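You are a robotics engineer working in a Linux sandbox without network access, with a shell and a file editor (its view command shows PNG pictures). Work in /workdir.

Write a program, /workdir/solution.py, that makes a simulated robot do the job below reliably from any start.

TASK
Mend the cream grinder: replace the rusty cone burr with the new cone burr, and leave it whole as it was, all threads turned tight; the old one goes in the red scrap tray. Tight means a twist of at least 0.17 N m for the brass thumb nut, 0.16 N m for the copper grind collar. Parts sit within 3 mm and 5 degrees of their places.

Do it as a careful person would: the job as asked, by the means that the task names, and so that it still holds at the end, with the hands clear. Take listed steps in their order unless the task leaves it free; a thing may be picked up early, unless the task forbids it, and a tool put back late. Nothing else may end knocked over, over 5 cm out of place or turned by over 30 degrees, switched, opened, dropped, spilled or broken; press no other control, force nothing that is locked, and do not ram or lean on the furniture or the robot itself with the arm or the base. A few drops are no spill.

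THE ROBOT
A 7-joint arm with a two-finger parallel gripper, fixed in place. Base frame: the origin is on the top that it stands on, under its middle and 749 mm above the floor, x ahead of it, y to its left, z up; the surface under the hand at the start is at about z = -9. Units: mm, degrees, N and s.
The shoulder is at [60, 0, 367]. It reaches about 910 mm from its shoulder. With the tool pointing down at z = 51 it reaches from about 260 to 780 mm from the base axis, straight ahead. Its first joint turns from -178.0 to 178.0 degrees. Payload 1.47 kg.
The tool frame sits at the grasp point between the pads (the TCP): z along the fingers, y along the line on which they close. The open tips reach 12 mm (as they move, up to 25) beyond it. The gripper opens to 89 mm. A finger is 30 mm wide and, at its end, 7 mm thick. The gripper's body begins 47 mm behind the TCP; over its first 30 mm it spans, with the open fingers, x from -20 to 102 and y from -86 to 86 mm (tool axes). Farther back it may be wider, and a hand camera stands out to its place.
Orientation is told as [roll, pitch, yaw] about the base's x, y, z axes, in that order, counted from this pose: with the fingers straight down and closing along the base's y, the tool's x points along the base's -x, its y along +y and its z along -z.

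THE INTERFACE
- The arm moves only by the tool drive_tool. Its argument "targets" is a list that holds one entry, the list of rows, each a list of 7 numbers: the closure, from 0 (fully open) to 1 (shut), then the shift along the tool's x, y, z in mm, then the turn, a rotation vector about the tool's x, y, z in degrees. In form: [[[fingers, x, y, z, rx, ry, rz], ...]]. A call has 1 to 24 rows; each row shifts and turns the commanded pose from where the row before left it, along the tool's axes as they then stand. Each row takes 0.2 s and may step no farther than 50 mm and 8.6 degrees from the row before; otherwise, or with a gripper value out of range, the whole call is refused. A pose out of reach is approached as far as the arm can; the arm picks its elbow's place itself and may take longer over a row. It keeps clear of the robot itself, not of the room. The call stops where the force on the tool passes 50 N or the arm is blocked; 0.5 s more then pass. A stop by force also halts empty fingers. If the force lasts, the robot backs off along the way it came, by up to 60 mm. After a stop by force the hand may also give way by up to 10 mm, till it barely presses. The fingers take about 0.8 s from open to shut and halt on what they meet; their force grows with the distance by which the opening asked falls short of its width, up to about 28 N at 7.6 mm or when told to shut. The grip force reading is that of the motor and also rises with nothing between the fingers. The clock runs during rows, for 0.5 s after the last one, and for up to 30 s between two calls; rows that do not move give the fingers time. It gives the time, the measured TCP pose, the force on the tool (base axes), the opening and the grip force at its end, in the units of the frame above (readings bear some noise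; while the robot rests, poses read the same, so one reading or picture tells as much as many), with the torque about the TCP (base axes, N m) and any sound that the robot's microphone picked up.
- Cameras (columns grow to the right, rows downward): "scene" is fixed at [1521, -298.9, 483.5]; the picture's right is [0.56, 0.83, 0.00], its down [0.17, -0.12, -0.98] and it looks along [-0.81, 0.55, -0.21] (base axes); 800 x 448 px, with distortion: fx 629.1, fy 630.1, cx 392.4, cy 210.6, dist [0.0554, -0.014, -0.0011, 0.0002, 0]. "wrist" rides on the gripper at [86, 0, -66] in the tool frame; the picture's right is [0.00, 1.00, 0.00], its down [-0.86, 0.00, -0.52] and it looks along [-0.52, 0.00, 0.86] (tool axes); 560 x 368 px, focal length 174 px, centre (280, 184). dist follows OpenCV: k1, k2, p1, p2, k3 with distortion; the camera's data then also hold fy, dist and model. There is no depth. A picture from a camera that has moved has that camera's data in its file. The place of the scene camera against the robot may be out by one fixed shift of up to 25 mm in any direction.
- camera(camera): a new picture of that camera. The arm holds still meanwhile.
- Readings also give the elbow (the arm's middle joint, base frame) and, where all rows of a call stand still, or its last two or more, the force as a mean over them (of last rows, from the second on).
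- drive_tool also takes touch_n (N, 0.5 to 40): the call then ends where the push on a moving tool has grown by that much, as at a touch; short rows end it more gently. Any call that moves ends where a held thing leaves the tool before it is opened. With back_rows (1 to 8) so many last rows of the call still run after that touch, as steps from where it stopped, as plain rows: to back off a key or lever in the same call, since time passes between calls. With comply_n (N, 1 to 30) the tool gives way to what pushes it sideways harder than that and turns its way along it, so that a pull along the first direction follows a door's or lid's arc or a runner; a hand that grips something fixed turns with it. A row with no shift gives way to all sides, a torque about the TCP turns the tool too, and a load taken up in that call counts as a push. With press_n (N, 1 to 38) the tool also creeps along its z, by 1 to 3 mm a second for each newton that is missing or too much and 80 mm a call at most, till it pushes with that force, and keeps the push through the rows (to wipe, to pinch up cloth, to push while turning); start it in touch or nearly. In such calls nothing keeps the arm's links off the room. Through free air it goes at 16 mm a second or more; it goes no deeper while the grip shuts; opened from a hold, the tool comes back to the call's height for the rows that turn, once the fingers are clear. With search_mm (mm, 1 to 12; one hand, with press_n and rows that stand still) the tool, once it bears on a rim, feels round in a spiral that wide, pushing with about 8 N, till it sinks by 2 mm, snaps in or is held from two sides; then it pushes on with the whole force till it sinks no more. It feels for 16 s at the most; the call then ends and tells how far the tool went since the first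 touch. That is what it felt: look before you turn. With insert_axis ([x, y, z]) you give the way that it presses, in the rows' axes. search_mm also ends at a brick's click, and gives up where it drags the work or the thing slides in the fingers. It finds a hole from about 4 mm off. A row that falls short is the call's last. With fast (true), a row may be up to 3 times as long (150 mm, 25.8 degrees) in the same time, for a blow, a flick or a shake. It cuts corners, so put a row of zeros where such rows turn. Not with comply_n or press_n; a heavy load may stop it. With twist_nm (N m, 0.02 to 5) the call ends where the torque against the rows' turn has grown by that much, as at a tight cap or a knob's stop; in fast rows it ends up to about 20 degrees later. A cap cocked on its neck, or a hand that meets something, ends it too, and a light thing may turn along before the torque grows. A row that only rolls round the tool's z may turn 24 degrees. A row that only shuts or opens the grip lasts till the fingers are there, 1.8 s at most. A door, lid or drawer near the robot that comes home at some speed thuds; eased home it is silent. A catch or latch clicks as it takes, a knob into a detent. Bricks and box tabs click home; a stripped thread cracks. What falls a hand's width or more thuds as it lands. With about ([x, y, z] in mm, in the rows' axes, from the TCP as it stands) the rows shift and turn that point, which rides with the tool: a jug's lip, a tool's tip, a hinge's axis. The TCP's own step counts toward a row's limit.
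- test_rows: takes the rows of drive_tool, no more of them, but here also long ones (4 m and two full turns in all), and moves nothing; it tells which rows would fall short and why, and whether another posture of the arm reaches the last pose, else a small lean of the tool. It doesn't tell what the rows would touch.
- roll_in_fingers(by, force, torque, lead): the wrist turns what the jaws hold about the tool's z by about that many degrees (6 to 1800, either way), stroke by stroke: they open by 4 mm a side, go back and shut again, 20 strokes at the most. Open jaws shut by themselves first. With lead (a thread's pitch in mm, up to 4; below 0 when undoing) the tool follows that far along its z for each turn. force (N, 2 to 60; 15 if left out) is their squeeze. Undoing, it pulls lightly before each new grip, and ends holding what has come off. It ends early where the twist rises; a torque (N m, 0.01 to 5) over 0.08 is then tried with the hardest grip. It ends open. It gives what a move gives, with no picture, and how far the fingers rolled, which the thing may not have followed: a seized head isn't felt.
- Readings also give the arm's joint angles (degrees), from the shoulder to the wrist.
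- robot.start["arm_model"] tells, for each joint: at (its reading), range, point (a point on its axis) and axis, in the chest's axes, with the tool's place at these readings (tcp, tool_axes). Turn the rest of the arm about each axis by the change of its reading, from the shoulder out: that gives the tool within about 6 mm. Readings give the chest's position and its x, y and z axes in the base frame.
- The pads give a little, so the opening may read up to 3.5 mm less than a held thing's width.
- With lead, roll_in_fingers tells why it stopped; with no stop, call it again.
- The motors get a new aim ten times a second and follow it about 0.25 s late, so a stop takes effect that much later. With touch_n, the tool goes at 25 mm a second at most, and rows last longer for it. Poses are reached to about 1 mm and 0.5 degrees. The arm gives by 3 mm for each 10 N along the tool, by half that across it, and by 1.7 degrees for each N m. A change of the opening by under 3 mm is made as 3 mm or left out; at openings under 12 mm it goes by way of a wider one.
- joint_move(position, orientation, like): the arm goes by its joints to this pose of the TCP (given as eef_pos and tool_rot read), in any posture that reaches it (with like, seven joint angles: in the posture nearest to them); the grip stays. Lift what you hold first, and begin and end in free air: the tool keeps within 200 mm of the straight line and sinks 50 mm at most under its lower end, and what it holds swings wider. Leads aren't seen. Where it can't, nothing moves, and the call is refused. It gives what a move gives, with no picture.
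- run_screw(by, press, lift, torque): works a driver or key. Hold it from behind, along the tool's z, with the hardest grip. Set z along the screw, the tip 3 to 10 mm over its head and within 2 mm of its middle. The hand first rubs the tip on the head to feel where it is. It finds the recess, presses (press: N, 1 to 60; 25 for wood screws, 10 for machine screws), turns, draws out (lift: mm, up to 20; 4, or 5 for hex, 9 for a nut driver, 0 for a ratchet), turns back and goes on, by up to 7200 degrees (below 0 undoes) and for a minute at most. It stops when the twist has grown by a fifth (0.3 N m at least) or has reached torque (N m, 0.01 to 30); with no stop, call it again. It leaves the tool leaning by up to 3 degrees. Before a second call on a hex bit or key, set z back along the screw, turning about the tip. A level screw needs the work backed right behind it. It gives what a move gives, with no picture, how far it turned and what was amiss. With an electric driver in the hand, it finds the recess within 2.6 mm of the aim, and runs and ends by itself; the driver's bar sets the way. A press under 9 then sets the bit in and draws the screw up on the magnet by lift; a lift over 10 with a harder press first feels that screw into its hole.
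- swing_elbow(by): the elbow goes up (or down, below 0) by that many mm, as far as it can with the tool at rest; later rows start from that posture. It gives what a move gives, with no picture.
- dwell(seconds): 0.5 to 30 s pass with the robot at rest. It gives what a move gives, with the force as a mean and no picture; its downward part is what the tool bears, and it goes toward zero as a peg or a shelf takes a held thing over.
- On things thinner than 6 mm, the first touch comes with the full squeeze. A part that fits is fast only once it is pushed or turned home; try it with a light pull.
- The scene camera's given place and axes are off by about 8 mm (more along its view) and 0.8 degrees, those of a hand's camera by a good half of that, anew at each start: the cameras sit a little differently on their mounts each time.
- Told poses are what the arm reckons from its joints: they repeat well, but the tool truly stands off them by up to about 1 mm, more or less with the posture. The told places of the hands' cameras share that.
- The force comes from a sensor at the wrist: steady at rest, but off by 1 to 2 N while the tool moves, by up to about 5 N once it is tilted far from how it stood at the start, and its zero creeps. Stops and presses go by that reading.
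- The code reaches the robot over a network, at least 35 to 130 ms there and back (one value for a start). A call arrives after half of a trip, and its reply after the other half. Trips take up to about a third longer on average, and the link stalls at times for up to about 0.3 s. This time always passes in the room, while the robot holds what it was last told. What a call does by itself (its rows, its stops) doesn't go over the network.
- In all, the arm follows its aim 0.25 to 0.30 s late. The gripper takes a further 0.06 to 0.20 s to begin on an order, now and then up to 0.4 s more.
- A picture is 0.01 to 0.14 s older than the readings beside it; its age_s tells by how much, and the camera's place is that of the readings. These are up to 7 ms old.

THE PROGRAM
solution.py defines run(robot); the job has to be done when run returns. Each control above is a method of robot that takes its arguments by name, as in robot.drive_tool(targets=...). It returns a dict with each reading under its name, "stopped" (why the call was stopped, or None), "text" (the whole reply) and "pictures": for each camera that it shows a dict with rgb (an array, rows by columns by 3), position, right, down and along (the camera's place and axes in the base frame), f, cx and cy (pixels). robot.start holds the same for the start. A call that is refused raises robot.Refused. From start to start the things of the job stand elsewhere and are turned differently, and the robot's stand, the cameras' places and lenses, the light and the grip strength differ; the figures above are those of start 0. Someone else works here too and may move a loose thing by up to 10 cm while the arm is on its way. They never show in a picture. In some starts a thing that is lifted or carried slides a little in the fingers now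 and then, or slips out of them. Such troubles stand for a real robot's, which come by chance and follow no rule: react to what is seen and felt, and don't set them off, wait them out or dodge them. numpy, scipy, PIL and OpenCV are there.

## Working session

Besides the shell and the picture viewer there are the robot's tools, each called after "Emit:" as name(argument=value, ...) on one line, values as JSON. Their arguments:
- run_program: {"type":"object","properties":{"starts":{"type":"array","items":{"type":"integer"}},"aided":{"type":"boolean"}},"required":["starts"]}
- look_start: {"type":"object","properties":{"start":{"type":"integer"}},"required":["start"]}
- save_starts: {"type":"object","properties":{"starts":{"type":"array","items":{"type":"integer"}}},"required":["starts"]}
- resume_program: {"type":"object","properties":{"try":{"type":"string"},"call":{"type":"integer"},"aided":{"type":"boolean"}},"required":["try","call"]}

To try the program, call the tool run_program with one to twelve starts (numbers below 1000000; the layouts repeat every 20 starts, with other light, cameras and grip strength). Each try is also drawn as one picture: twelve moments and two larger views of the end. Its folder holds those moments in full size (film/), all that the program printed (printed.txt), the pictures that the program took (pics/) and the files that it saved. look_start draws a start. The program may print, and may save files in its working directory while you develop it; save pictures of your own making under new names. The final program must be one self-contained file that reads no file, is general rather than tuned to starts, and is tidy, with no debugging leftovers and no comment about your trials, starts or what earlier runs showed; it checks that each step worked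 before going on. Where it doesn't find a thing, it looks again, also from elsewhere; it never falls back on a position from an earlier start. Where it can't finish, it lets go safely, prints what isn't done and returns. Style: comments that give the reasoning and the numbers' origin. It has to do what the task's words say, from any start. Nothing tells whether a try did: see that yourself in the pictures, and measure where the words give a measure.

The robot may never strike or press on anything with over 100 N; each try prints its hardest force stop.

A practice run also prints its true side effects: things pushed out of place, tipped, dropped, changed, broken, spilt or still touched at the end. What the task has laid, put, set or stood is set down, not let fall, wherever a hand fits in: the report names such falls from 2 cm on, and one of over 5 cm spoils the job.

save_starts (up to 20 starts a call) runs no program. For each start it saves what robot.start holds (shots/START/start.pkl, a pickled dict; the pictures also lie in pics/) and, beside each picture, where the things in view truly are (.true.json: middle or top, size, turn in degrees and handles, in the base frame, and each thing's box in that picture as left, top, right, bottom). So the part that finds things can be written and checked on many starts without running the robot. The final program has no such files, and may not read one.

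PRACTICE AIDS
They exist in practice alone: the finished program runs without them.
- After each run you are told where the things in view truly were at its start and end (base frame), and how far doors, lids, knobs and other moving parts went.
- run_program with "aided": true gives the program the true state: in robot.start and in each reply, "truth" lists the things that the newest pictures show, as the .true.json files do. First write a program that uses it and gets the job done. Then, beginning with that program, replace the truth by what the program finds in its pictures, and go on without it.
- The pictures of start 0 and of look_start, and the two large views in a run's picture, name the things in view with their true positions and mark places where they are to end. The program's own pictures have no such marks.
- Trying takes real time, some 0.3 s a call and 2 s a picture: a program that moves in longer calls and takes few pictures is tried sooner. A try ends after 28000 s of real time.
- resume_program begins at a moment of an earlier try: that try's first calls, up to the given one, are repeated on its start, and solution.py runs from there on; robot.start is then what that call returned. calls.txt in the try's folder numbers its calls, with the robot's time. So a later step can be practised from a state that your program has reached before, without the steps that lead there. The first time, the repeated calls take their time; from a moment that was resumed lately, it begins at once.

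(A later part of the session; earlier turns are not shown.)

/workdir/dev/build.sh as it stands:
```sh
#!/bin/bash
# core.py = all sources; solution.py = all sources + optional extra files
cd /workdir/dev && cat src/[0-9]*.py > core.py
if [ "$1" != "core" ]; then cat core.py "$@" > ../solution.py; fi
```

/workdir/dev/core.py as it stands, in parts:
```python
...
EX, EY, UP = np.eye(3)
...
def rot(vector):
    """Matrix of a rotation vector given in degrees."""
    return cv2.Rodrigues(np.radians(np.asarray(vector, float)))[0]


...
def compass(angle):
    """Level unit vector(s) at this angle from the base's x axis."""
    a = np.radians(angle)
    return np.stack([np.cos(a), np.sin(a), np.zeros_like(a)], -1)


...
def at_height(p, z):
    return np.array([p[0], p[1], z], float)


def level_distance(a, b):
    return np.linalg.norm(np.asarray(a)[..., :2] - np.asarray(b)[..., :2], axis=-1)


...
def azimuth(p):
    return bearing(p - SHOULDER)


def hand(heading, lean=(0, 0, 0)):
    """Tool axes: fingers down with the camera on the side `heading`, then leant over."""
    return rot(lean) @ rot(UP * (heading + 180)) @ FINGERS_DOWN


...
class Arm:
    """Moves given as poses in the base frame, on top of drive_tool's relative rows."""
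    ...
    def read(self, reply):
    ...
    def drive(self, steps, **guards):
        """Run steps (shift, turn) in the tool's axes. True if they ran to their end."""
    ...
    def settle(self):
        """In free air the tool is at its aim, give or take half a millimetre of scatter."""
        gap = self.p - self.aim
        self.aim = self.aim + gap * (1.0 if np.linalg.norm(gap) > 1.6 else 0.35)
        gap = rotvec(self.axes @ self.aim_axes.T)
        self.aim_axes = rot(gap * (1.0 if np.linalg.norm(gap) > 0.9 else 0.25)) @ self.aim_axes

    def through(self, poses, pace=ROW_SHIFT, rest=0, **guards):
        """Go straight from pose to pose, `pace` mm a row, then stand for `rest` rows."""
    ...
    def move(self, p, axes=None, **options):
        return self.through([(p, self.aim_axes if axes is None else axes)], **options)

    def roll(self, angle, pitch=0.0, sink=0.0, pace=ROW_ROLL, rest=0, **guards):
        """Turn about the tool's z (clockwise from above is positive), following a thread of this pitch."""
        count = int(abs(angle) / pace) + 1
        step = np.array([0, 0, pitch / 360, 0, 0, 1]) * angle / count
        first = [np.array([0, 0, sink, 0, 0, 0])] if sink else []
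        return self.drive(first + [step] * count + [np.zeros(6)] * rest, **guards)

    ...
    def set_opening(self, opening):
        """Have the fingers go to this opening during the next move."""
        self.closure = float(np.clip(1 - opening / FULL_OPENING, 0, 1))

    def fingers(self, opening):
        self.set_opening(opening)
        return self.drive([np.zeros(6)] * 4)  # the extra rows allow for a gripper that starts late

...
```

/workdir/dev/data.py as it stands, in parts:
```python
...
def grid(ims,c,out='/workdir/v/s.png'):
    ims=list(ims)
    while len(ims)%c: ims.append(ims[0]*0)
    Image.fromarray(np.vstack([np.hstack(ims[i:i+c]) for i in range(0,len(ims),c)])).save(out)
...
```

Emit:
resume_program(try="018_start13", call=364, aided=true)

```text
start 13: the program ran to its end; ended at 825 s after 12 calls; force stops 1, the hardest at 158 N; side effects: none; picture: runs/029_start13/film.png
truly, at the start (base frame, mm): cream grinder middle [168.0, 487.0, 87.0], turned -53.0 degrees; new cone burr middle [298.0, 311.0, 23.0], turned -125.0 degrees; dosing hopper middle [183.0, 498.0, 186.0], turned -53.0 degrees; bellows middle [183.0, 498.0, 222.0], turned -53.0 degrees; bellows lid middle [183.0, 498.0, 250.0], turned -53.0 degrees; copper grind collar middle [183.0, 498.0, 156.0], turned -53.0 degrees; red scrap tray top [7.0, 681.0, 0.0], turned -40.0 degrees
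truly, at the end (base frame, mm): cream grinder middle [161.0, 468.0, 87.0], turned -55.0 degrees; new cone burr middle [176.0, 479.0, 153.0], turned -103.0 degrees; ring burr middle [176.0, 478.0, 151.0], turned -55.0 degrees; dosing hopper middle [175.0, 364.0, 22.0], turned 16.0 degrees; bellows middle [206.0, 782.0, 25.0], turned 178.0 degrees; bellows lid middle [134.0, 325.0, 10.0], turned -49.0 degrees; brass thumb nut middle [176.0, 478.0, 174.0], turned 54.0 degrees; copper grind collar middle [176.0, 478.0, 156.0], turned 11.0 degrees; rusty cone burr middle [6.0, 684.0, 15.0], turned -35.0 degrees; red scrap tray top [7.0, 681.0, 0.0], turned -40.0 degrees; red t-shirt middle [381.0, 629.0, 17.0], its own corners (two of the hem, then the upper outer ends) [[351.0, 582.0, -2.0], [382.0, 635.0, -3.0], [441.0, 593.0, -3.0], [284.0, 703.0, -3.0]], the middle of its top edge [402.0, 682.0, -3.0], 22% lying open; red scrap tray middle [7.0, 681.0, 8.0], turned -40.0 degrees; spare part card middle [299.0, 264.0, 8.0], turned -63.0 degrees
28.1 0.1
burst while held 0
```

```bash
cd /workdir/runs; sed 's/\.0\([],]\)/\1/g; s/, / /g' 029_start13/log.txt > /tmp/l; sed -n 1,16p /tmp/l; echo; tail -5 /tmp/l
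```

```text
806.1 [183.3 497.9 243.1] [-0.2 -0.3 -0.5] 53.6 1.8 [183 497 222] 0 -54.0 [183 498 186] 0 -53.0 row 10: the force on th
807.9 [183.3 497.9 243.2] [-0.2 -0.2 0] 81.2 0.0 [183 497 222] 0 -53.0 [183 498 186] 0 -53.0 
808.7 [182.7 497.4 285] [-0.4 -0.5 -0.7] 81.2 0.0 [183 497 222] 0 -53.0 [183 498 186] 0 -53.0 
810.9 [182.9 497.2 285.5] [-0.3 -0.2 -0.3] 0.0 20.7 [183 497 222] 0 -53.0 [183 498 186] 0 -53.0 
812.6 [183 497.7 258.2] [-0.1 -0.1 -0.1] 0.0 20.5 [183 497 222] 0 -53.0 [183 498 186] 0 -53.0 
814.4 [182.9 497.7 258.2] [0.1 -0.3 -0.2] 28.1 0.1 [183 497 222] 1 -53.0 [183 498 186] 0 -53.0 
815.7 [182.8 497 272.2] [-0.1 -0.1 -0.7] 28.1 0.0 [183 497 236] 1 -54.0 [184 497 186] 0 -56.0 
818.8 [183.3 498.9 257.9] [-0.2 -0.5 0.3] 28.1 0.1 [184 499 222] 0 -54.0 [184 498 186] 0 -56.0 row 12: the force on th
820.7 [189 514.2 276.4] [0.1 -0.5 -4.1] 31.7 0.0 [187 506 233] 2 -28.0 [93 375 41] 69 93.0 row 7: the force on the
823.1 [183.5 499.2 259.9] [-0.2 -0.3 -0.1] 32.8 0.1 [206 782 25] 90 178.0 [180 363 23] 68 20.0 
825.5 [181.8 498.7 259.7] [-0.1 -0.5 -0.1] 33.7 0.0 [206 782 25] 90 178.0 [175 364 22] 70 16.0 

815.7 [182.8 497 272.2] [-0.1 -0.1 -0.7] 28.1 0.0 [183 497 236] 1 -54.0 [184 497 186] 0 -56.0 
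818.8 [183.3 498.9 257.9] [-0.2 -0.5 0.3] 28.1 0.1 [184 499 222] 0 -54.0 [184 498 186] 0 -56.0 row 12: the force on th
820.7 [189 514.2 276.4] [0.1 -0.5 -4.1] 31.7 0.0 [187 506 233] 2 -28.0 [93 375 41] 69 93.0 row 7: the force on the
823.1 [183.5 499.2 259.9] [-0.2 -0.3 -0.1] 32.8 0.1 [206 782 25] 90 178.0 [180 363 23] 68 20.0 
825.5 [181.8 498.7 259.7] [-0.1 -0.5 -0.1] 33.7 0.0 [206 782 25] 90 178.0 [175 364 22] 70 16.0 
```

```bash
cd /workdir/dev; cat > x_bel.py <<'E'

def run(robot):
    rng=np.random.default_rng(6); T={'thud':False}; L=open('log.txt','w')
    class P:
        start=robot.start; Refused=robot.Refused
        def drive_tool(s,**k):
            o=robot.drive_tool(**k); T.update({x['name']:x for x in o.get('truth',[]) if 'centre' in x}); b,h=T['bellows'],T['dosing hopper']
            T['thud']|='thud' in o['text'] or h['tilt']>4 or b['tilt']>12 or level_distance(b['centre'],h['centre'])>4
            print(o['clock'],o['eef_pos'],o['ft_force'],o['opening'],o['gripper_force'],b['centre'],b['tilt'],b['yaw'],h['centre'],h['tilt'],h['yaw'],(o['stopped'] or '')[11:34],file=L,flush=True); return o
    R=P(); arm=Arm(R); ax=np.array([183.4,498,0]); arm.set_opening(53)
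    def home():
        arm.move(arm.aim-6*UP,pace=3.1); f=arm.force[2]
        if T['thud']: return 'push'
        arm.set_opening(82); arm.move(arm.aim-5*UP,pace=2.6,rest=2)
        if T['thud']: return 'release'
    arm.move(ax+247.5*UP,pace=1.6,touch_n=3)
    if home(): print('burst at first'); return
    for i in range(200):
        arm.move(ax+np.r_[rng.normal(0,0.3,2),243.8]); arm.fingers(0)
        if T['thud']: print('burst at grip',i); return
        arm.move(arm.aim+15*UP,pace=10)
        if T['thud']: print('burst at lift',i); return
        z=arm.p[2]-T['bellows']['centre'][2]+222+4
        ok=arm.move(ax+np.r_[rng.normal(0,0.5,2),z]+at_height(arm.aim-arm.p,0),pace=1.6,touch_n=3)
        if not ok: print('caught',i)
        if T['thud']: print('burst at approach',i); return
        r=home()
        if r: print('burst at',r,i); return
    print('all safe')
E
./build.sh x_bel.py
```

```text
(no output)
```

Emit:
resume_program(try="018_start13", call=364, aided=true)

```text
start 13: the program ran to its end; ended at 807 s after 2 calls; force stops 0; side effects: burr hopper on the floor; picture: runs/030_start13/film.png
truly, at the start (base frame, mm): cream grinder middle [168.0, 487.0, 87.0], turned -53.0 degrees; new cone burr middle [298.0, 311.0, 23.0], turned -125.0 degrees; dosing hopper middle [183.0, 498.0, 186.0], turned -53.0 degrees; bellows middle [183.0, 498.0, 222.0], turned -53.0 degrees; bellows lid middle [183.0, 498.0, 250.0], turned -53.0 degrees; copper grind collar middle [183.0, 498.0, 156.0], turned -53.0 degrees; red scrap tray top [7.0, 681.0, 0.0], turned -40.0 degrees
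truly, at the end (base frame, mm): cream grinder middle [351.0, 605.0, 78.0], turned -64.0 degrees; dosing hopper middle [512.0, 982.0, -197.0], turned 12.0 degrees; bellows middle [211.0, 820.0, 20.0], turned 52.0 degrees; bellows lid middle [132.0, 326.0, 10.0], turned -52.0 degrees; copper grind collar middle [413.0, 636.0, 60.0], turned -63.0 degrees; rusty cone burr middle [4.0, 683.0, 15.0], turned -35.0 degrees; red scrap tray top [6.0, 681.0, 0.0], turned -40.0 degrees; spare part card middle [298.0, 264.0, 8.0], turned -62.0 degrees; red scrap tray middle [6.0, 681.0, 8.0], turned -40.0 degrees; red t-shirt middle [414.0, 652.0, 12.0], its own corners (two of the hem, then the upper outer ends) [[383.0, 603.0, -3.0], [412.0, 657.0, -3.0], [475.0, 615.0, -3.0], [306.0, 719.0, -3.0]], the middle of its top edge [426.0, 705.0, -2.0], 22% lying open; grinder leaflet middle [529.0, 258.0, 128.0], turned -69.0 degrees
burst at first
```

```bash
cd /workdir/runs; sed 's/\.0\([],]\)/\1/g; s/, / /g' 030_start13/log.txt > /tmp/l; sed -n 1,10p /tmp/l; echo; tail -8 /tmp/l
```

```text
805.2 [183.3 497.9 247.6] [-0.1 0.2 -0.6] 53.6 1.7 [183 498 226] 0 -54.0 [183 498 186] 0 -53.0 
806.7 [186.4 493.5 237.4] [-0.5 -0.4 0.7] 52.7 0.1 [205 817 27] 20 53.0 [507 967 -156] 135 18.0 row 2: the held thing l

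805.2 [183.3 497.9 247.6] [-0.1 0.2 -0.6] 53.6 1.7 [183 498 226] 0 -54.0 [183 498 186] 0 -53.0 
806.7 [186.4 493.5 237.4] [-0.5 -0.4 0.7] 52.7 0.1 [205 817 27] 20 53.0 [507 967 -156] 135 18.0 row 2: the held thing l
```

```bash
cd /workdir/dev; cat > x_bel.py <<'E'

def run(robot):
    rng=np.random.default_rng(6); T={'thud':False}; L=open('log.txt','w')
    class P:
        start=robot.start; Refused=robot.Refused
        def drive_tool(s,**k):
            o=robot.drive_tool(**k); T.update({x['name']:x for x in o.get('truth',[]) if 'centre' in x}); b,h=T['bellows'],T['dosing hopper']
            T['thud']|='thud' in o['text'] or h['tilt']>9 or b['tilt']>12 or level_distance(b['centre'],h['centre'])>4
            print(o['clock'],o['eef_pos'],o['ft_force'],o['opening'],o['gripper_force'],b['centre'],b['tilt'],b['yaw'],h['centre'],h['tilt'],h['yaw'],(o['stopped'] or '')[11:34],file=L,flush=True); return o
    R=P(); arm=Arm(R); ax=np.array([183.4,498,0]); z=-3.8+203+21.9
    for i in range(80):
        ok=arm.move(ax+np.r_[rng.normal(0,0.3,2),z],pace=5,touch_n=4); arm.fingers(0)
        if i==0: robot.camera(camera='wrist'); robot.camera(camera='scene')
        if T['thud']: print('burst at grip',i); return
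        arm.move(arm.aim+15*UP,pace=10,rest=10)
        if i==0: robot.camera(camera='wrist')
        if T['thud']: print('burst at lift',i); return
        arm.move(ax+np.r_[rng.normal(0,0.3,2),z-3]+at_height(arm.aim-arm.p,0),pace=1.6,touch_n=3)
        if T['dosing hopper']['centre'][2]>187.5: print('caught',i,end='; '); arm.drive([np.zeros(6)]*3,press_n=5)
        if T['thud']: print('burst at approach',i); return
        arm.fingers(82)
        if T['thud']: print('burst at release',i); return
    print('all safe')
E
./build.sh x_bel.py; awk '/^>take_off bellows/{f=1} f' ../runs/018_start13/log.txt | head -14 | cut -c1-160
```

```text
>take_off bellows
 >make_handy bellows
 >over_grinder bellows
  >right_elbow [183.2 497.9 269.7]
   #44 t112 8r d[66.3 10.2 -321.0] rz2 | [156.9 388.6 395.2] H(76.3 l-0.2,0.0) F [0.1 0.1 -0.2] T0.00 o51.7    q[-42, 26, 128, 120, -20, 78, 18]
   #45 t115 1r d[0.0 0.0 0.0] rz0 | [156.4 388.2 394.8] H(76.2 l0.1,-0.0) F [0.3 -0.1 0.0] T0.01 o51.7    
  #46 t117 5r d[112.9 -0.1 125.3] rz0 | [183.1 497.4 269.6] H(76.2 l-0.0,-0.1) F [0.3 -0.2 0.1] T-0.01 o81.2    
  #47 pic 16 over_grinder
   =fit_upright -> (P([183.3 497.6 137.8] t0.0@0), 0.75) 
  =sight_grinder True [183.3 497.7 -4.2] 306.50
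 >grip bellows P([183.3 497.7 200.8] t0.0@0)
  #48 t119 5r d[0.0 0.1 21.0] rz0 touch_n=6 | [183.5 497.5 248.7] H(76.2 l-0.0,-0.1) F [0.1 0.0 0.0] T0.01 o81.5    
  #49 t120 4r d[0.2 -0.3 5.0] rz0 touch_n=5 | [183.4 497.7 244.1] H(76.2 l-0.0,-0.1) F [0.3 0.0 -0.1] T0.01 o81.5    
   #50 t122 4r d[0.0 0.0 0.0] rz0 | [182.8 498.1 245.0] H(76.2 l0.1,-0.0) F [-0.1 -0.3 1.2] T0.00 o52.4    
```

Emit:
resume_program(try="018_start13", call=48, aided=true)

```text
start 13: the program ran to its end; ended at 441 s after 169 calls; force stops 0; side effects: burr bellows is still touched; picture: runs/031_start13/film.png
truly, at the start (base frame, mm): cream grinder middle [168.0, 487.0, 87.0], turned -53.0 degrees; new cone burr middle [298.0, 311.0, 23.0], turned -125.0 degrees; dosing hopper middle [183.0, 498.0, 186.0], turned -53.0 degrees; bellows middle [183.0, 498.0, 222.0], turned -53.0 degrees; bellows lid middle [183.0, 498.0, 250.0], turned -53.0 degrees; copper grind collar middle [183.0, 498.0, 156.0], turned -53.0 degrees; red scrap tray top [7.0, 681.0, 0.0], turned -40.0 degrees
truly, at the end (base frame, mm): cream grinder middle [168.0, 487.0, 87.0], turned -53.0 degrees; new cone burr middle [298.0, 311.0, 23.0], turned -125.0 degrees; dosing hopper middle [183.0, 498.0, 186.0], turned -29.0 degrees; bellows middle [186.0, 510.0, 236.0], turned -27.0 degrees; bellows lid middle [132.0, 326.0, 10.0], turned -52.0 degrees; copper grind collar middle [183.0, 498.0, 156.0], turned -52.0 degrees; red scrap tray top [7.0, 681.0, 0.0], turned -40.0 degrees; red t-shirt middle [381.0, 628.0, 17.0], its own corners (two of the hem, then the upper outer ends) [[351.0, 582.0, -1.0], [382.0, 635.0, -3.0], [441.0, 593.0, -3.0], [284.0, 703.0, -3.0]], the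 middle of its top edge [402.0, 682.0, -3.0], 22% lying open; red scrap tray middle [7.0, 681.0, 8.0], turned -40.0 degrees; spare part card middle [298.0, 264.0, 8.0], turned -62.0 degrees; grinder leaflet middle [529.0, 258.0, 128.0], turned -69.0 degrees
caught 8; caught 10; caught 12; caught 13; caught 14; caught 15; caught 16; caught 17; caught 18; caught 19; caught 20; caught 21; caught 22; caught 23; caught 24; caught 25; caught 26; caught 27; burst at lift 29
```

```bash
cd /workdir/runs; sed 's/\.0\([],]\)/\1/g; s/, / /g' 031_start13/log.txt > /tmp/l; sed -n 1,11p /tmp/l; echo; tail -7 /tmp/l
```

```text
120.7 [183.4 498.8 221.2] [0 0.1 -0.2] 81.5 0.0 [183 498 222] 0 -53.0 [183 498 186] 0 -53.0 
122.7 [183.5 498.9 221.4] [0.1 0.2 -0.2] 57.6 27.6 [183 498 222] 0 -53.0 [183 498 186] 0 -53.0 
125.8 [183.4 498.6 236.2] [0.2 -0.1 -1.1] 57.6 27.8 [183 498 237] 0 -53.0 [183 498 201] 0 -53.0 
129.0 [182.6 498.6 221.3] [0.6 0.2 0.1] 57.6 27.2 [182 498 222] 0 -53.0 [182 498 186] 0 -53.0 row 12: the force on th
130.8 [182.6 498.6 221.3] [0.3 0.3 -0.1] 82.1 0.2 [182 498 222] 0 -53.0 [182 498 186] 0 -53.0 
131.6 [182.6 498.6 221.3] [0.2 0.2 -0.1] 82.1 0.1 [182 498 222] 0 -53.0 [182 498 186] 0 -53.0 
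133.4 [182.7 498.6 221.4] [0.3 -0.1 0] 57.6 27.6 [182 498 222] 0 -53.0 [182 498 186] 0 -53.0 
136.4 [182.8 498.3 236.3] [0.3 -0.1 -1.3] 57.6 27.5 [183 497 237] 0 -53.0 [183 497 201] 0 -53.0 
139.4 [183.5 498.6 221.5] [0.3 -0.3 0.1] 57.6 27.4 [184 498 222] 0 -53.0 [184 498 186] 0 -53.0 row 12: the force on th
141.2 [183.4 498.6 221.4] [0.2 -0.1 -0.3] 82.1 0.0 [184 498 222] 0 -53.0 [184 498 186] 0 -53.0 
142.0 [183.6 497.7 221.6] [0.1 0 -0.3] 82.1 0.1 [184 498 222] 0 -53.0 [184 498 186] 0 -53.0 

427.1 [182.7 498.3 217.9] [0.2 0.1 0] 57.2 27.4 [183 498 222] 0 -51.0 [183 498 186] 0 -51.0 
430.1 [182.7 497.8 232.8] [0 0.2 -1.5] 57.2 27.8 [183 497 237] 1 -49.0 [183 497 201] 1 -50.0 
433.1 [184.2 498.1 218.2] [-0.4 -0.1 0.1] 57.2 27.5 [184 497 222] 0 -49.0 [184 498 186] 0 -50.0 row 12: the force on th
434.9 [184.2 498.1 218.2] [-0.1 0 -0.2] 81.5 0.2 [184 497 222] 0 -49.0 [184 498 186] 0 -50.0 
435.7 [183 497.1 221.3] [0.2 -0.2 -0.3] 81.5 0.1 [184 497 222] 0 -49.0 [184 498 186] 0 -50.0 
437.7 [183.2 497.2 221.2] [0.3 0 -0.2] 57.2 28.0 [183 498 222] 0 -49.0 [183 498 186] 0 -50.0 
441.2 [183.1 497.1 236.4] [0.1 0.1 -0.6] 43.2 19.7 [186 510 236] 6 -27.0 [183 498 186] 0 -29.0 
```

```bash
cd /workdir/runs; sed -n '42,50p;62,68p;150,162p' /tmp/l | cut -c1-120; cd ../dev; python3 - <<'E'
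import glob
from PIL import Image
fs=sorted(glob.glob('/workdir/runs/031_start13/pics/*.png')); print(fs)
ims=[Image.open(f).convert('RGB') for f in fs if 'wrist' in f][-1:]
ims[0].resize((1120,736)).save('/workdir/v/s.png')
E
```

```text
206.7 [182.3 497.1 222] [0.5 -1 2.6] 57.2 28.0 [183 498 222] 0 -48.0 [183 499 186] 0 -49.0 
209.6 [182.1 497.4 236.5] [0.2 0 -1.1] 57.2 27.2 [183 499 236] 0 -48.0 [183 499 201] 0 -49.0 
211.9 [183.3 497.2 227.5] [0.1 -0.6 -0.4] 57.2 27.6 [184 498 227] 0 -48.0 [184 499 192] 0 -49.0 row 8: the force on the
213.1 [183.2 496.8 223.4] [0.2 0.4 -1.2] 57.2 27.4 [184 498 223] 0 -48.0 [184 498 188] 0 -49.0 
214.8 [183.3 498.2 223.8] [0.1 0.1 0] 82.4 0.0 [184 498 222] 0 -48.0 [184 498 186] 0 -48.0 
215.8 [181.3 497.7 216.8] [0.1 0.1 -0.1] 82.4 0.0 [184 498 222] 0 -48.0 [184 498 186] 0 -48.0 
217.6 [182.2 497.6 217.3] [0.3 -0.2 0] 56.9 27.3 [183 498 222] 0 -48.0 [183 498 186] 0 -48.0 
220.6 [182.3 497.4 232.1] [0.1 0 -1.1] 56.9 27.1 [182 498 237] 0 -48.0 [183 498 201] 0 -48.0 
223.6 [182.9 498 217.2] [0.3 -0.2 0.2] 56.9 27.1 [183 499 222] 0 -48.0 [183 499 186] 0 -48.0 row 12: the force on th
246.9 [182.8 497.9 215.2] [0.1 -0.1 0] 82.4 0.2 [183 498 222] 0 -48.0 [183 498 186] 0 -48.0 
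247.9 [180.8 497 221.4] [0.3 0.1 -0.1] 82.4 0.1 [183 498 222] 0 -48.0 [183 498 186] 0 -48.0 
249.9 [181.5 496.5 221.4] [2.5 -0.7 0.4] 56.9 27.6 [182 498 222] 1 -48.0 [183 498 187] 1 -48.0 
252.9 [180.9 496.9 236] [0.2 0 -1.2] 56.9 27.9 [181 499 237] 1 -48.0 [182 499 201] 1 -48.0 
255.6 [182.7 497.4 223.8] [0.3 -0.6 -0.8] 56.9 28.2 [183 499 224] 1 -48.0 [183 499 189] 1 -48.0 row 11: the force on th
256.8 [182.8 497.5 221.5] [-0.8 -6 6.8] 56.9 27.9 [183 499 222] 1 -48.0 [183 499 187] 1 -48.0 
258.9 [182.7 497.3 221.4] [0.3 0.2 0.2] 82.4 0.1 [183 498 222] 0 -48.0 [183 498 186] 0 -48.0 
409.9 [185.9 494.4 226.5] [-2.2 0.7 -0.9] 57.6 27.5 [187 497 231] 1 -51.0 [187 497 196] 1 -52.0 row 5: the force on the
411.1 [185.8 494.4 225.2] [-4.3 -1.5 4.6] 57.6 27.6 [187 497 230] 1 -51.0 [187 498 194] 1 -52.0 
413.3 [185.8 494.4 225.3] [0.2 0.2 -0.2] 81.5 0.1 [184 497 222] 0 -51.0 [184 497 186] 0 -51.0 
414.3 [188.8 492.2 215.2] [0 0.1 0] 81.5 0.1 [184 497 222] 0 -51.0 [184 497 186] 0 -51.0 
416.3 [183.5 493.8 216.7] [-6.6 0.7 2.9] 57.6 28.0 [185 497 222] 1 -50.0 [184 497 187] 1 -51.0 
419.3 [185.2 492 228] [-4.2 1.2 -2.1] 57.2 27.6 [186 495 233] 2 -49.0 [186 496 197] 2 -51.0 
420.9 [185.5 493.5 224.7] [-2 0.3 0.1] 57.2 27.4 [187 497 230] 2 -49.0 [187 497 194] 2 -51.0 row 6: the force on the
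422.1 [185.8 495.1 224.7] [-3.7 -1.7 4.5] 57.2 27.3 [187 498 230] 0 -49.0 [186 498 194] 0 -51.0 
424.3 [185.7 495.2 224.8] [0.1 0.1 -0.5] 81.5 0.2 [184 498 222] 0 -51.0 [184 498 186] 0 -51.0 
425.3 [182.6 498.4 217.9] [0.2 0.1 -0.3] 81.5 0.1 [184 498 222] 0 -51.0 [184 498 186] 0 -51.0 
427.1 [182.7 498.3 217.9] [0.2 0.1 0] 57.2 27.4 [183 498 222] 0 -51.0 [183 498 186] 0 -51.0 
430.1 [182.7 497.8 232.8] [0 0.2 -1.5] 57.2 27.8 [183 497 237] 1 -49.0 [183 497 201] 1 -50.0 
433.1 [184.2 498.1 218.2] [-0.4 -0.1 0.1] 57.2 27.5 [184 497 222] 0 -49.0 [184 498 186] 0 -50.0 row 12: the force on th
['/workdir/runs/031_start13/pics/066_wrist.png', '/workdir/runs/031_start13/pics/067_scene.png', '/workdir/runs/031_start13/pics/069_wrist.png']
```

View /workdir/v/s.png

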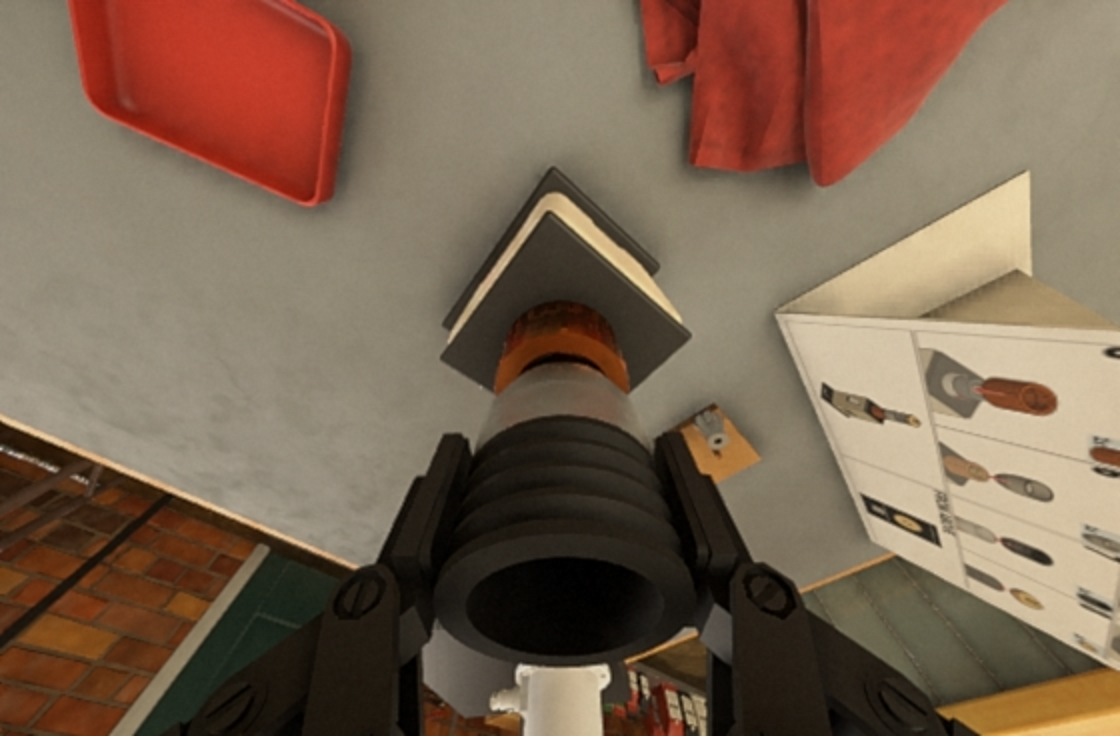

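```bash
cd /workdir/dev; python3 - <<'E'
s=open('x_bel.py').read()
s=s[:s.index('    for i in range(80)')]+'''    for i in range(150):
        arm.roll((90 if i%2 else 0)-arm.wound); arm.settle()
        arm.move(ax+np.r_[rng.normal(0,0.3,2),z-3],hand(azimuth(ax)-(90 if i%2 else 0)+rng.normal(0,2)),pace=5); arm.fingers(0)
        if T['thud']: print('burst at grip',i); return
        arm.move(arm.aim+5*UP,pace=10,rest=15)
        if T['thud']: print('burst at lift',i); return
        arm.move(arm.aim-8*UP,pace=1.6,touch_n=3)
        if T['thud']: print('burst at approach',i); return
        arm.fingers(75)
        if T['thud']: print('burst at release',i); return
    print('all safe')
'''
open('x_bel.py','w').write(s)
E
./build.sh x_bel.py
```

```text
(no output)
```

Emit:
resume_program(try="018_start13", call=48, aided=true)

```text
start 13: the program ran to its end; ended at 1836 s after 900 calls; force stops 1, the hardest at 50 N; side effects: none; picture: runs/032_start13/film.png
truly, at the start (base frame, mm): cream grinder middle [168.0, 487.0, 87.0], turned -53.0 degrees; new cone burr middle [298.0, 311.0, 23.0], turned -125.0 degrees; dosing hopper middle [183.0, 498.0, 186.0], turned -53.0 degrees; bellows middle [183.0, 498.0, 222.0], turned -53.0 degrees; bellows lid middle [183.0, 498.0, 250.0], turned -53.0 degrees; copper grind collar middle [183.0, 498.0, 156.0], turned -53.0 degrees; red scrap tray top [7.0, 681.0, 0.0], turned -40.0 degrees
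truly, at the end (base frame, mm): cream grinder middle [168.0, 487.0, 87.0], turned -53.0 degrees; new cone burr middle [298.0, 311.0, 23.0], turned -125.0 degrees; dosing hopper middle [183.0, 499.0, 186.0], turned -40.0 degrees; bellows middle [183.0, 499.0, 222.0], turned -25.0 degrees; bellows lid middle [132.0, 326.0, 10.0], turned -52.0 degrees; copper grind collar middle [183.0, 498.0, 156.0], turned -43.0 degrees; red scrap tray top [7.0, 681.0, 0.0], turned -40.0 degrees; red t-shirt middle [381.0, 628.0, 17.0], its own corners (two of the hem, then the upper outer ends) [[351.0, 582.0, -1.0], [382.0, 635.0, -3.0], [441.0, 593.0, -3.0], [284.0, 703.0, -3.0]], the middle of its top edge [402.0, 682.0, -3.0], 22% lying open; red scrap tray middle [7.0, 681.0, 8.0], turned -40.0 degrees; spare part card middle [298.0, 264.0, 8.0], turned -62.0 degrees; grinder leaflet middle [529.0, 258.0, 128.0], turned -69.0 degrees
all safe
```

```bash
cd /workdir/runs; sed 's/\.0\([],]\)/\1/g; s/, / /g' 032_start13/log.txt > /tmp/l; tail -7 /tmp/l | cut -c1-120
```

```text
1824.5 [183 497.7 218.5] [0.2 -0.3 -0.1] 74.9 0.0 [183 498 222] 0 -25.0 [183 498 186] 0 -40.0 
1825.9 [182.9 497.9 218.2] [0.3 -0.2 0.1] 74.9 0.0 [183 498 222] 0 -25.0 [183 498 186] 0 -40.0 
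1826.7 [183.9 497.6 218.1] [0.3 -0.3 0] 74.9 0.0 [183 498 222] 0 -25.0 [183 498 186] 0 -40.0 
1828.7 [183.9 497.7 218.2] [0.3 -0.4 0.1] 58.0 27.5 [183 498 222] 0 -25.0 [183 498 186] 0 -40.0 
1832.5 [184 497.9 222.9] [0.3 -0.2 -1.2] 58.0 27.6 [183 499 226] 0 -25.0 [183 498 191] 0 -40.0 
1834.3 [183.9 498.3 218.5] [0.2 -0.3 0.2] 58.0 27.8 [183 499 222] 0 -25.0 [183 499 186] 0 -40.0 row 6: the force on the
1836.1 [183.9 498.3 218.5] [0.2 -0.1 0] 75.2 0.1 [183 499 222] 0 -25.0 [183 499 186] 0 -40.0 
```

```bash
cd /workdir/runs; python3 - <<'E'
import re
L=open('/tmp/l').read().split('\n')[:-1]; prev=None
for i,l in enumerate(L):
    v=[float(x) for x in re.findall(r'-?\d+\.?\d*',l.split('row')[0])]
    cur=(v[13],v[18],v[12],v[17])
    if prev and (abs(cur[0]-prev[0])>2 or abs(cur[1]-prev[1])>2 or cur[2]>1 or cur[3]>1): print(i//6,i%6,L[i-1][:110]); print('    ',l[:125])
    prev=cur
E
```

```text
0 4 127.4 [183.8 499.4 222.8] [0.1 0.1 -1.2] 56.9 27.4 [184 499 226] 0 -53.0 [184 499 191] 0 -53.0 
     128.6 [183.2 499.3 221.7] [0 -0.2 -0.3] 58.0 27.6 [184 502 223] 3 -16.0 [183 499 187] 3 -38.0 row 3: the force on the
63 2 841.8 [183.3 498.1 217.8] [-0.1 -0.2 -0.2] 75.2 0.0 [183 498 222] 0 -20.0 [183 499 186] 0 -42.0 
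     844.1 [183.3 498.6 221] [-0.4 -3.3 5.8] 57.2 28.1 [183 499 222] 0 -24.0 [183 499 186] 0 -42.0 row 4: the force on the
65 3 866.8 [183.8 498.2 217.8] [-0.2 -0.5 -0.1] 58.0 27.9 [184 498 222] 0 -24.0 [184 498 186] 0 -43.0 
     870.5 [183.6 497.9 222.7] [-0.4 0 -0.9] 57.2 26.5 [187 497 223] 3 -20.0 [185 498 188] 3 -52.0 
65 4 870.5 [183.6 497.9 222.7] [-0.4 0 -0.9] 57.2 26.5 [187 497 223] 3 -20.0 [185 498 188] 3 -52.0 
     871.8 [183.5 498 222.6] [-0.3 -0.2 -0.1] 57.2 26.3 [187 497 223] 3 -20.0 [185 498 188] 3 -52.0 row 3: the force on the
137 3 1691.5 [183.5 497.5 217.6] [0.2 -0.4 0] 56.9 27.3 [184 498 222] 0 -22.0 [184 498 186] 0 -49.0 
     1695.3 [183.2 497.7 222.5] [0.3 -0.5 -1.1] 57.2 28.1 [179 499 228] 6 -35.0 [182 498 190] 2 -47.0 
137 4 1695.3 [183.2 497.7 222.5] [0.3 -0.5 -1.1] 57.2 28.1 [179 499 228] 6 -35.0 [182 498 190] 2 -47.0 
     1697.1 [183.6 497.5 218.9] [0.5 -0.8 0.1] 57.2 27.9 [180 499 224] 5 -34.0 [182 498 187] 2 -47.0 row 6: the force on the
144 2 1769.6 [183.8 497.8 218.4] [0.1 -0.5 -0.2] 75.2 0.0 [184 498 222] 0 -34.0 [184 498 186] 0 -48.0 
     1771.6 [183.9 498.4 218.8] [0.4 1.5 0.3] 57.6 27.3 [184 497 222] 1 -25.0 [183 497 187] 1 -40.0 
144 3 1771.6 [183.9 498.4 218.8] [0.4 1.5 0.3] 57.6 27.3 [184 497 222] 1 -25.0 [183 497 187] 1 -40.0 
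     1775.3 [183.4 497.7 222.7] [0.1 -0.4 -1.3] 57.6 27.9 [183 496 226] 2 -25.0 [183 497 191] 2 -40.0 
```

```bash
cd /workdir/dev; python3 - <<'E'
s=open('x_bel.py').read()
s=s[:s.index('    for i in range(150)')]+'''    h=compass(azimuth(ax)); axes=hand(azimuth(ax))@rot(EY*50); assert axes[:,2]@h>0.7
    g=ax+(168-3.9+32)*UP-19.3*h; arm.set_opening(82); arm.move(g+130*UP); arm.move(g+130*UP,axes,rest=1); arm.settle(); robot.camera(camera='wrist')
    arm.move(g+30*UP,pace=10); robot.camera(camera='wrist')
    for i in range(100):
        arm.move(g+np.r_[rng.normal(0,0.3,2),0],pace=5,touch_n=5); arm.fingers(0)
        if i==0: robot.camera(camera='wrist'); robot.camera(camera='scene')
        if T['thud']: print('burst at grip',i); return
        arm.move(g+30*UP,pace=10); arm.settle()
        if i==0: robot.camera(camera='wrist')
        arm.through([(g+60*UP+rng.normal(0,40,3)*[1,1,0.2],rot(UP*rng.normal(0,10))@axes),(g+15*UP,axes)],pace=20,rest=1); arm.settle()
        if T['thud']: print('burst at lift',i); return
        arm.move(g-3*UP+at_height(arm.aim-arm.p,0),pace=1.6,touch_n=3)
        if T['dosing hopper']['centre'][2]>187.5: print('caught',i,end='; ')
        if T['thud']: print('burst at approach',i); return
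        arm.fingers(82); arm.settle()
        if T['thud']: print('burst at release',i); return
    print('all safe')
'''
open('x_bel.py','w').write(s)
E
./build.sh x_bel.py; awk '/^>take_off lid/{f=1} f' ../runs/018_start13/log.txt | head -8 | cut -c1-160
```

```text
>take_off lid
 >make_handy lid
 >over_grinder lid
  #30 t88 19r d[190.7 0.2 -207.3] rz92 | [183.1 497.9 300.7] H(76.4 l-0.1,-0.1) F [0.3 -0.2 0.1] T0.00 o42.5    q[-53, -16, 124, 109, 14, 62, -10]
  #31 pic 14 over_grinder
   =fit_upright -> (P([183.3 497.8 137.8] t0.0@0), 0.68) 
  =sight_grinder True [183.2 497.9 -4.2] 306.75
 >grip lid P([183.2 497.9 235.8] t0.0@0)
```

Emit:
resume_program(try="018_start13", call=30, aided=true)

```text
start 13: the program ran to its end; ended at 1210 s after 608 calls; force stops 0; side effects: none; picture: runs/033_start13/film.png
truly, at the start (base frame, mm): cream grinder middle [168.0, 487.0, 87.0], turned -53.0 degrees; new cone burr middle [298.0, 311.0, 23.0], turned -125.0 degrees; dosing hopper middle [183.0, 498.0, 186.0], turned -53.0 degrees; bellows middle [183.0, 498.0, 222.0], turned -53.0 degrees; bellows lid middle [183.0, 498.0, 250.0], turned -53.0 degrees; copper grind collar middle [183.0, 498.0, 156.0], turned -53.0 degrees; red scrap tray top [7.0, 681.0, 0.0], turned -40.0 degrees
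truly, at the end (base frame, mm): cream grinder middle [168.0, 487.0, 87.0], turned -53.0 degrees; new cone burr middle [298.0, 311.0, 23.0], turned -125.0 degrees; dosing hopper middle [184.0, 498.0, 186.0], turned -48.0 degrees; bellows lid middle [185.0, 498.0, 250.0], turned -51.0 degrees; copper grind collar middle [183.0, 498.0, 156.0], turned -53.0 degrees; red scrap tray top [7.0, 681.0, 0.0], turned -40.0 degrees; red t-shirt middle [381.0, 628.0, 17.0], its own corners (two of the hem, then the upper outer ends) [[351.0, 582.0, -1.0], [382.0, 635.0, -3.0], [441.0, 593.0, -3.0], [284.0, 703.0, -3.0]], the middle of its top edge [402.0, 682.0, -3.0], 22% lying open; spare part card middle [298.0, 264.0, 8.0], turned -62.0 degrees; red scrap tray middle [7.0, 681.0, 8.0], turned -40.0 degrees; grinder leaflet middle [529.0, 258.0, 128.0], turned -69.0 degrees
caught 0; caught 7; caught 19; caught 24; caught 25; caught 26; caught 34; caught 39; caught 41; caught 46; caught 51; caught 62; caught 77; caught 81; caught 84; caught 87; caught 89; caught 90; caught 95; all safe
```

```bash
cd /workdir/runs; sed 's/\.0\([],]\)/\1/g; s/, / /g' 033_start13/log.txt > /tmp/l; sed -n 3,10p /tmp/l | cut -c1-120; echo; tail -4 /tmp/l | cut -c1-120; cat > /tmp/k.py <<'E'
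import re
L=open('/tmp/l').read().split('\n')[:-1]; prev=None; n=0
for i,l in enumerate(L):
    v=[float(x) for x in re.findall(r'-?\d+\.?\d*',l.split('row')[0])]
    cur=(v[13]-v[18],v[12],v[17])
    if prev and (abs(cur[0]-prev[0])>1.5 or abs(cur[1]-cur[2])>1) and n<6: n+=1; print(i,L[i-1][:110]); print('    ',l[:125])
    prev=cur
E
python3 /tmp/k.py; cd ../dev; python3 - <<'E'
import glob,numpy as np
from data import *
fs=sorted(glob.glob('/workdir/runs/033_start13/pics/*wrist.png'))[-4:]
grid([np.array(Image.open(f).convert('RGB')) for f in fs],2)
E
```

```text
94.8 [179.2 478.3 226.6] [0.2 0 0.3] 82.4 0.0 [183 498 222] 0 -53.0 [183 498 186] 0 -53.0 
96.9 [179.4 479.2 196] [0.2 0.1 -0.2] 82.4 0.0 [183 498 222] 0 -53.0 [183 498 186] 0 -53.0 
98.9 [179.5 479.1 195.9] [0.3 -0.1 0] 57.6 28.2 [184 498 222] 0 -54.0 [184 498 186] 0 -54.0 
100.4 [179.2 478.3 225.7] [0.2 -0.1 -1.2] 57.6 27.4 [184 498 222] 0 -54.0 [184 497 216] 0 -54.0 
103.7 [179.5 478.3 211.1] [0.3 0.1 -1.3] 57.6 27.9 [184 498 222] 0 -54.0 [184 497 202] 3 -54.0 
106.1 [178.8 479.2 200.3] [-0.4 -0.8 -0.9] 57.6 26.9 [184 498 222] 0 -54.0 [184 498 192] 3 -53.0 row 9: the force on the
107.8 [178.9 479.3 200.3] [0.3 0.1 0] 82.1 0.1 [184 498 222] 0 -54.0 [184 498 186] 0 -54.0 
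108.6 [179 479.5 196.5] [0.1 0.1 0.1] 82.1 0.1 [184 498 222] 0 -54.0 [184 498 186] 0 -54.0 

1202.6 [178.7 479.5 226.4] [0.1 -0.3 -1.5] 56.9 28.4 [184 498 222] 0 -54.0 [183 498 217] 0 -48.0 
1204.6 [178.8 479.5 210.5] [0.5 -0.4 -1.5] 56.9 27.3 [184 498 222] 0 -54.0 [183 498 201] 0 -48.0 
1207.8 [179 479.3 196.2] [0.1 -0.4 0.2] 56.9 27.8 [184 498 222] 0 -54.0 [184 498 186] 0 -48.0 row 12: the force on th
1210.0 [179 479.3 196.1] [0.4 -0.4 0.2] 82.4 0.0 [184 498 222] 0 -54.0 [184 498 186] 0 -48.0 
6 100.4 [179.2 478.3 225.7] [0.2 -0.1 -1.2] 57.6 27.4 [184 498 222] 0 -54.0 [184 497 216] 0 -54.0 
     103.7 [179.5 478.3 211.1] [0.3 0.1 -1.3] 57.6 27.9 [184 498 222] 0 -54.0 [184 497 202] 3 -54.0 
7 103.7 [179.5 478.3 211.1] [0.3 0.1 -1.3] 57.6 27.9 [184 498 222] 0 -54.0 [184 497 202] 3 -54.0 
     106.1 [178.8 479.2 200.3] [-0.4 -0.8 -0.9] 57.6 26.9 [184 498 222] 0 -54.0 [184 498 192] 3 -53.0 row 9: the force on the
```

View /workdir/v/s.png

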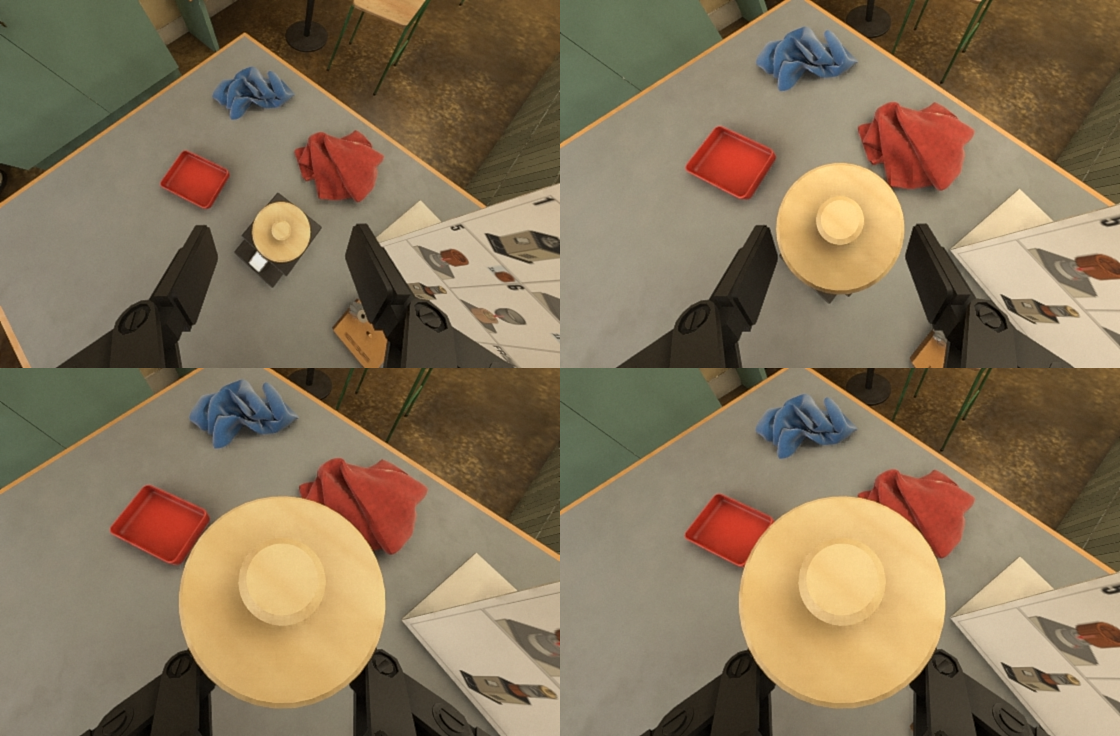

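```bash
python3 - <<'E'
import re,collections,numpy as np
L=open('/tmp/l').read().split('\n')[3:-1]
R=[[float(x) for x in re.findall(r'-?\d+\.?\d*',l.split('row')[0])] for l in L]
for i in range(0,len(R),6):
    g,l,c,d=R[i+1:i+5]
    if c[17]>0 or d[16]>187.5: print(i//6,'open',g[7],'tilt',g[17],l[17],c[17],d[17],'off',np.round(np.array(c[14:16])-c[1:3],0),'z',d[16],'yaw',g[18],end=' | ')
print(collections.Counter(R[i+3][17] for i in range(0,len(R),6)))
E
```

```text
0 open 57.6 tilt 0.0 0.0 3.0 3.0 off [ 4. 19.] z 192.0 yaw -54.0 | 1 open 57.6 tilt 0.0 0.0 1.0 0.0 off [ 4. 18.] z 186.0 yaw -54.0 | 7 open 57.6 tilt 0.0 0.0 0.0 0.0 off [ 5. 19.] z 191.0 yaw -53.0 | 10 open 57.6 tilt 0.0 0.0 1.0 0.0 off [ 5. 19.] z 187.0 yaw -52.0 | 19 open 57.2 tilt 0.0 0.0 0.0 0.0 off [ 5. 20.] z 192.0 yaw -49.0 | 24 open 56.9 tilt 0.0 0.0 0.0 0.0 off [ 5. 19.] z 192.0 yaw -48.0 | 25 open 56.9 tilt 0.0 0.0 0.0 0.0 off [ 5. 19.] z 191.0 yaw -48.0 | 26 open 56.9 tilt 0.0 0.0 0.0 0.0 off [ 5. 20.] z 192.0 yaw -48.0 | 34 open 56.9 tilt 0.0 0.0 0.0 0.0 off [ 5. 18.] z 191.0 yaw -47.0 | 37 open 56.9 tilt 0.0 0.0 1.0 0.0 off [ 5. 19.] z 187.0 yaw -48.0 | 39 open 56.9 tilt 0.0 0.0 0.0 0.0 off [ 5. 19.] z 192.0 yaw -48.0 | 41 open 56.9 tilt 0.0 0.0 0.0 0.0 off [ 5. 17.] z 188.0 yaw -48.0 | 46 open 56.9 tilt 0.0 0.0 0.0 0.0 off [ 5. 20.] z 192.0 yaw -48.0 | 51 open 56.9 tilt 0.0 0.0 0.0 0.0 off [ 5. 20.] z 192.0 yaw -48.0 | 62 open 56.9 tilt 0.0 0.0 0.0 0.0 off [ 5. 18.] z 188.0 yaw -47.0 | 77 open 56.9 tilt 0.0 0.0 1.0 1.0 off [ 5. 19.] z 192.0 yaw -48.0 | 78 open 56.9 tilt 0.0 0.0 1.0 0.0 off [ 5. 19.] z 186.0 yaw -48.0 | 81 open 56.9 tilt 0.0 0.0 0.0 0.0 off [ 5. 19.] z 192.0 yaw -48.0 | 84 open 56.9 tilt 0.0 0.0 0.0 0.0 off [ 5. 19.] z 191.0 yaw -48.0 | 87 open 56.9 tilt 0.0 0.0 0.0 0.0 off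 [ 5. 19.] z 192.0 yaw -48.0 | 89 open 56.9 tilt 0.0 0.0 0.0 0.0 off [ 5. 20.] z 192.0 yaw -48.0 | 90 open 56.9 tilt 0.0 0.0 0.0 0.0 off [ 5. 18.] z 192.0 yaw -48.0 | 95 open 56.9 tilt 0.0 0.0 0.0 0.0 off [ 5. 19.] z 191.0 yaw -48.0 | Counter({0.0: 94, 1.0: 5, 3.0: 1})
```

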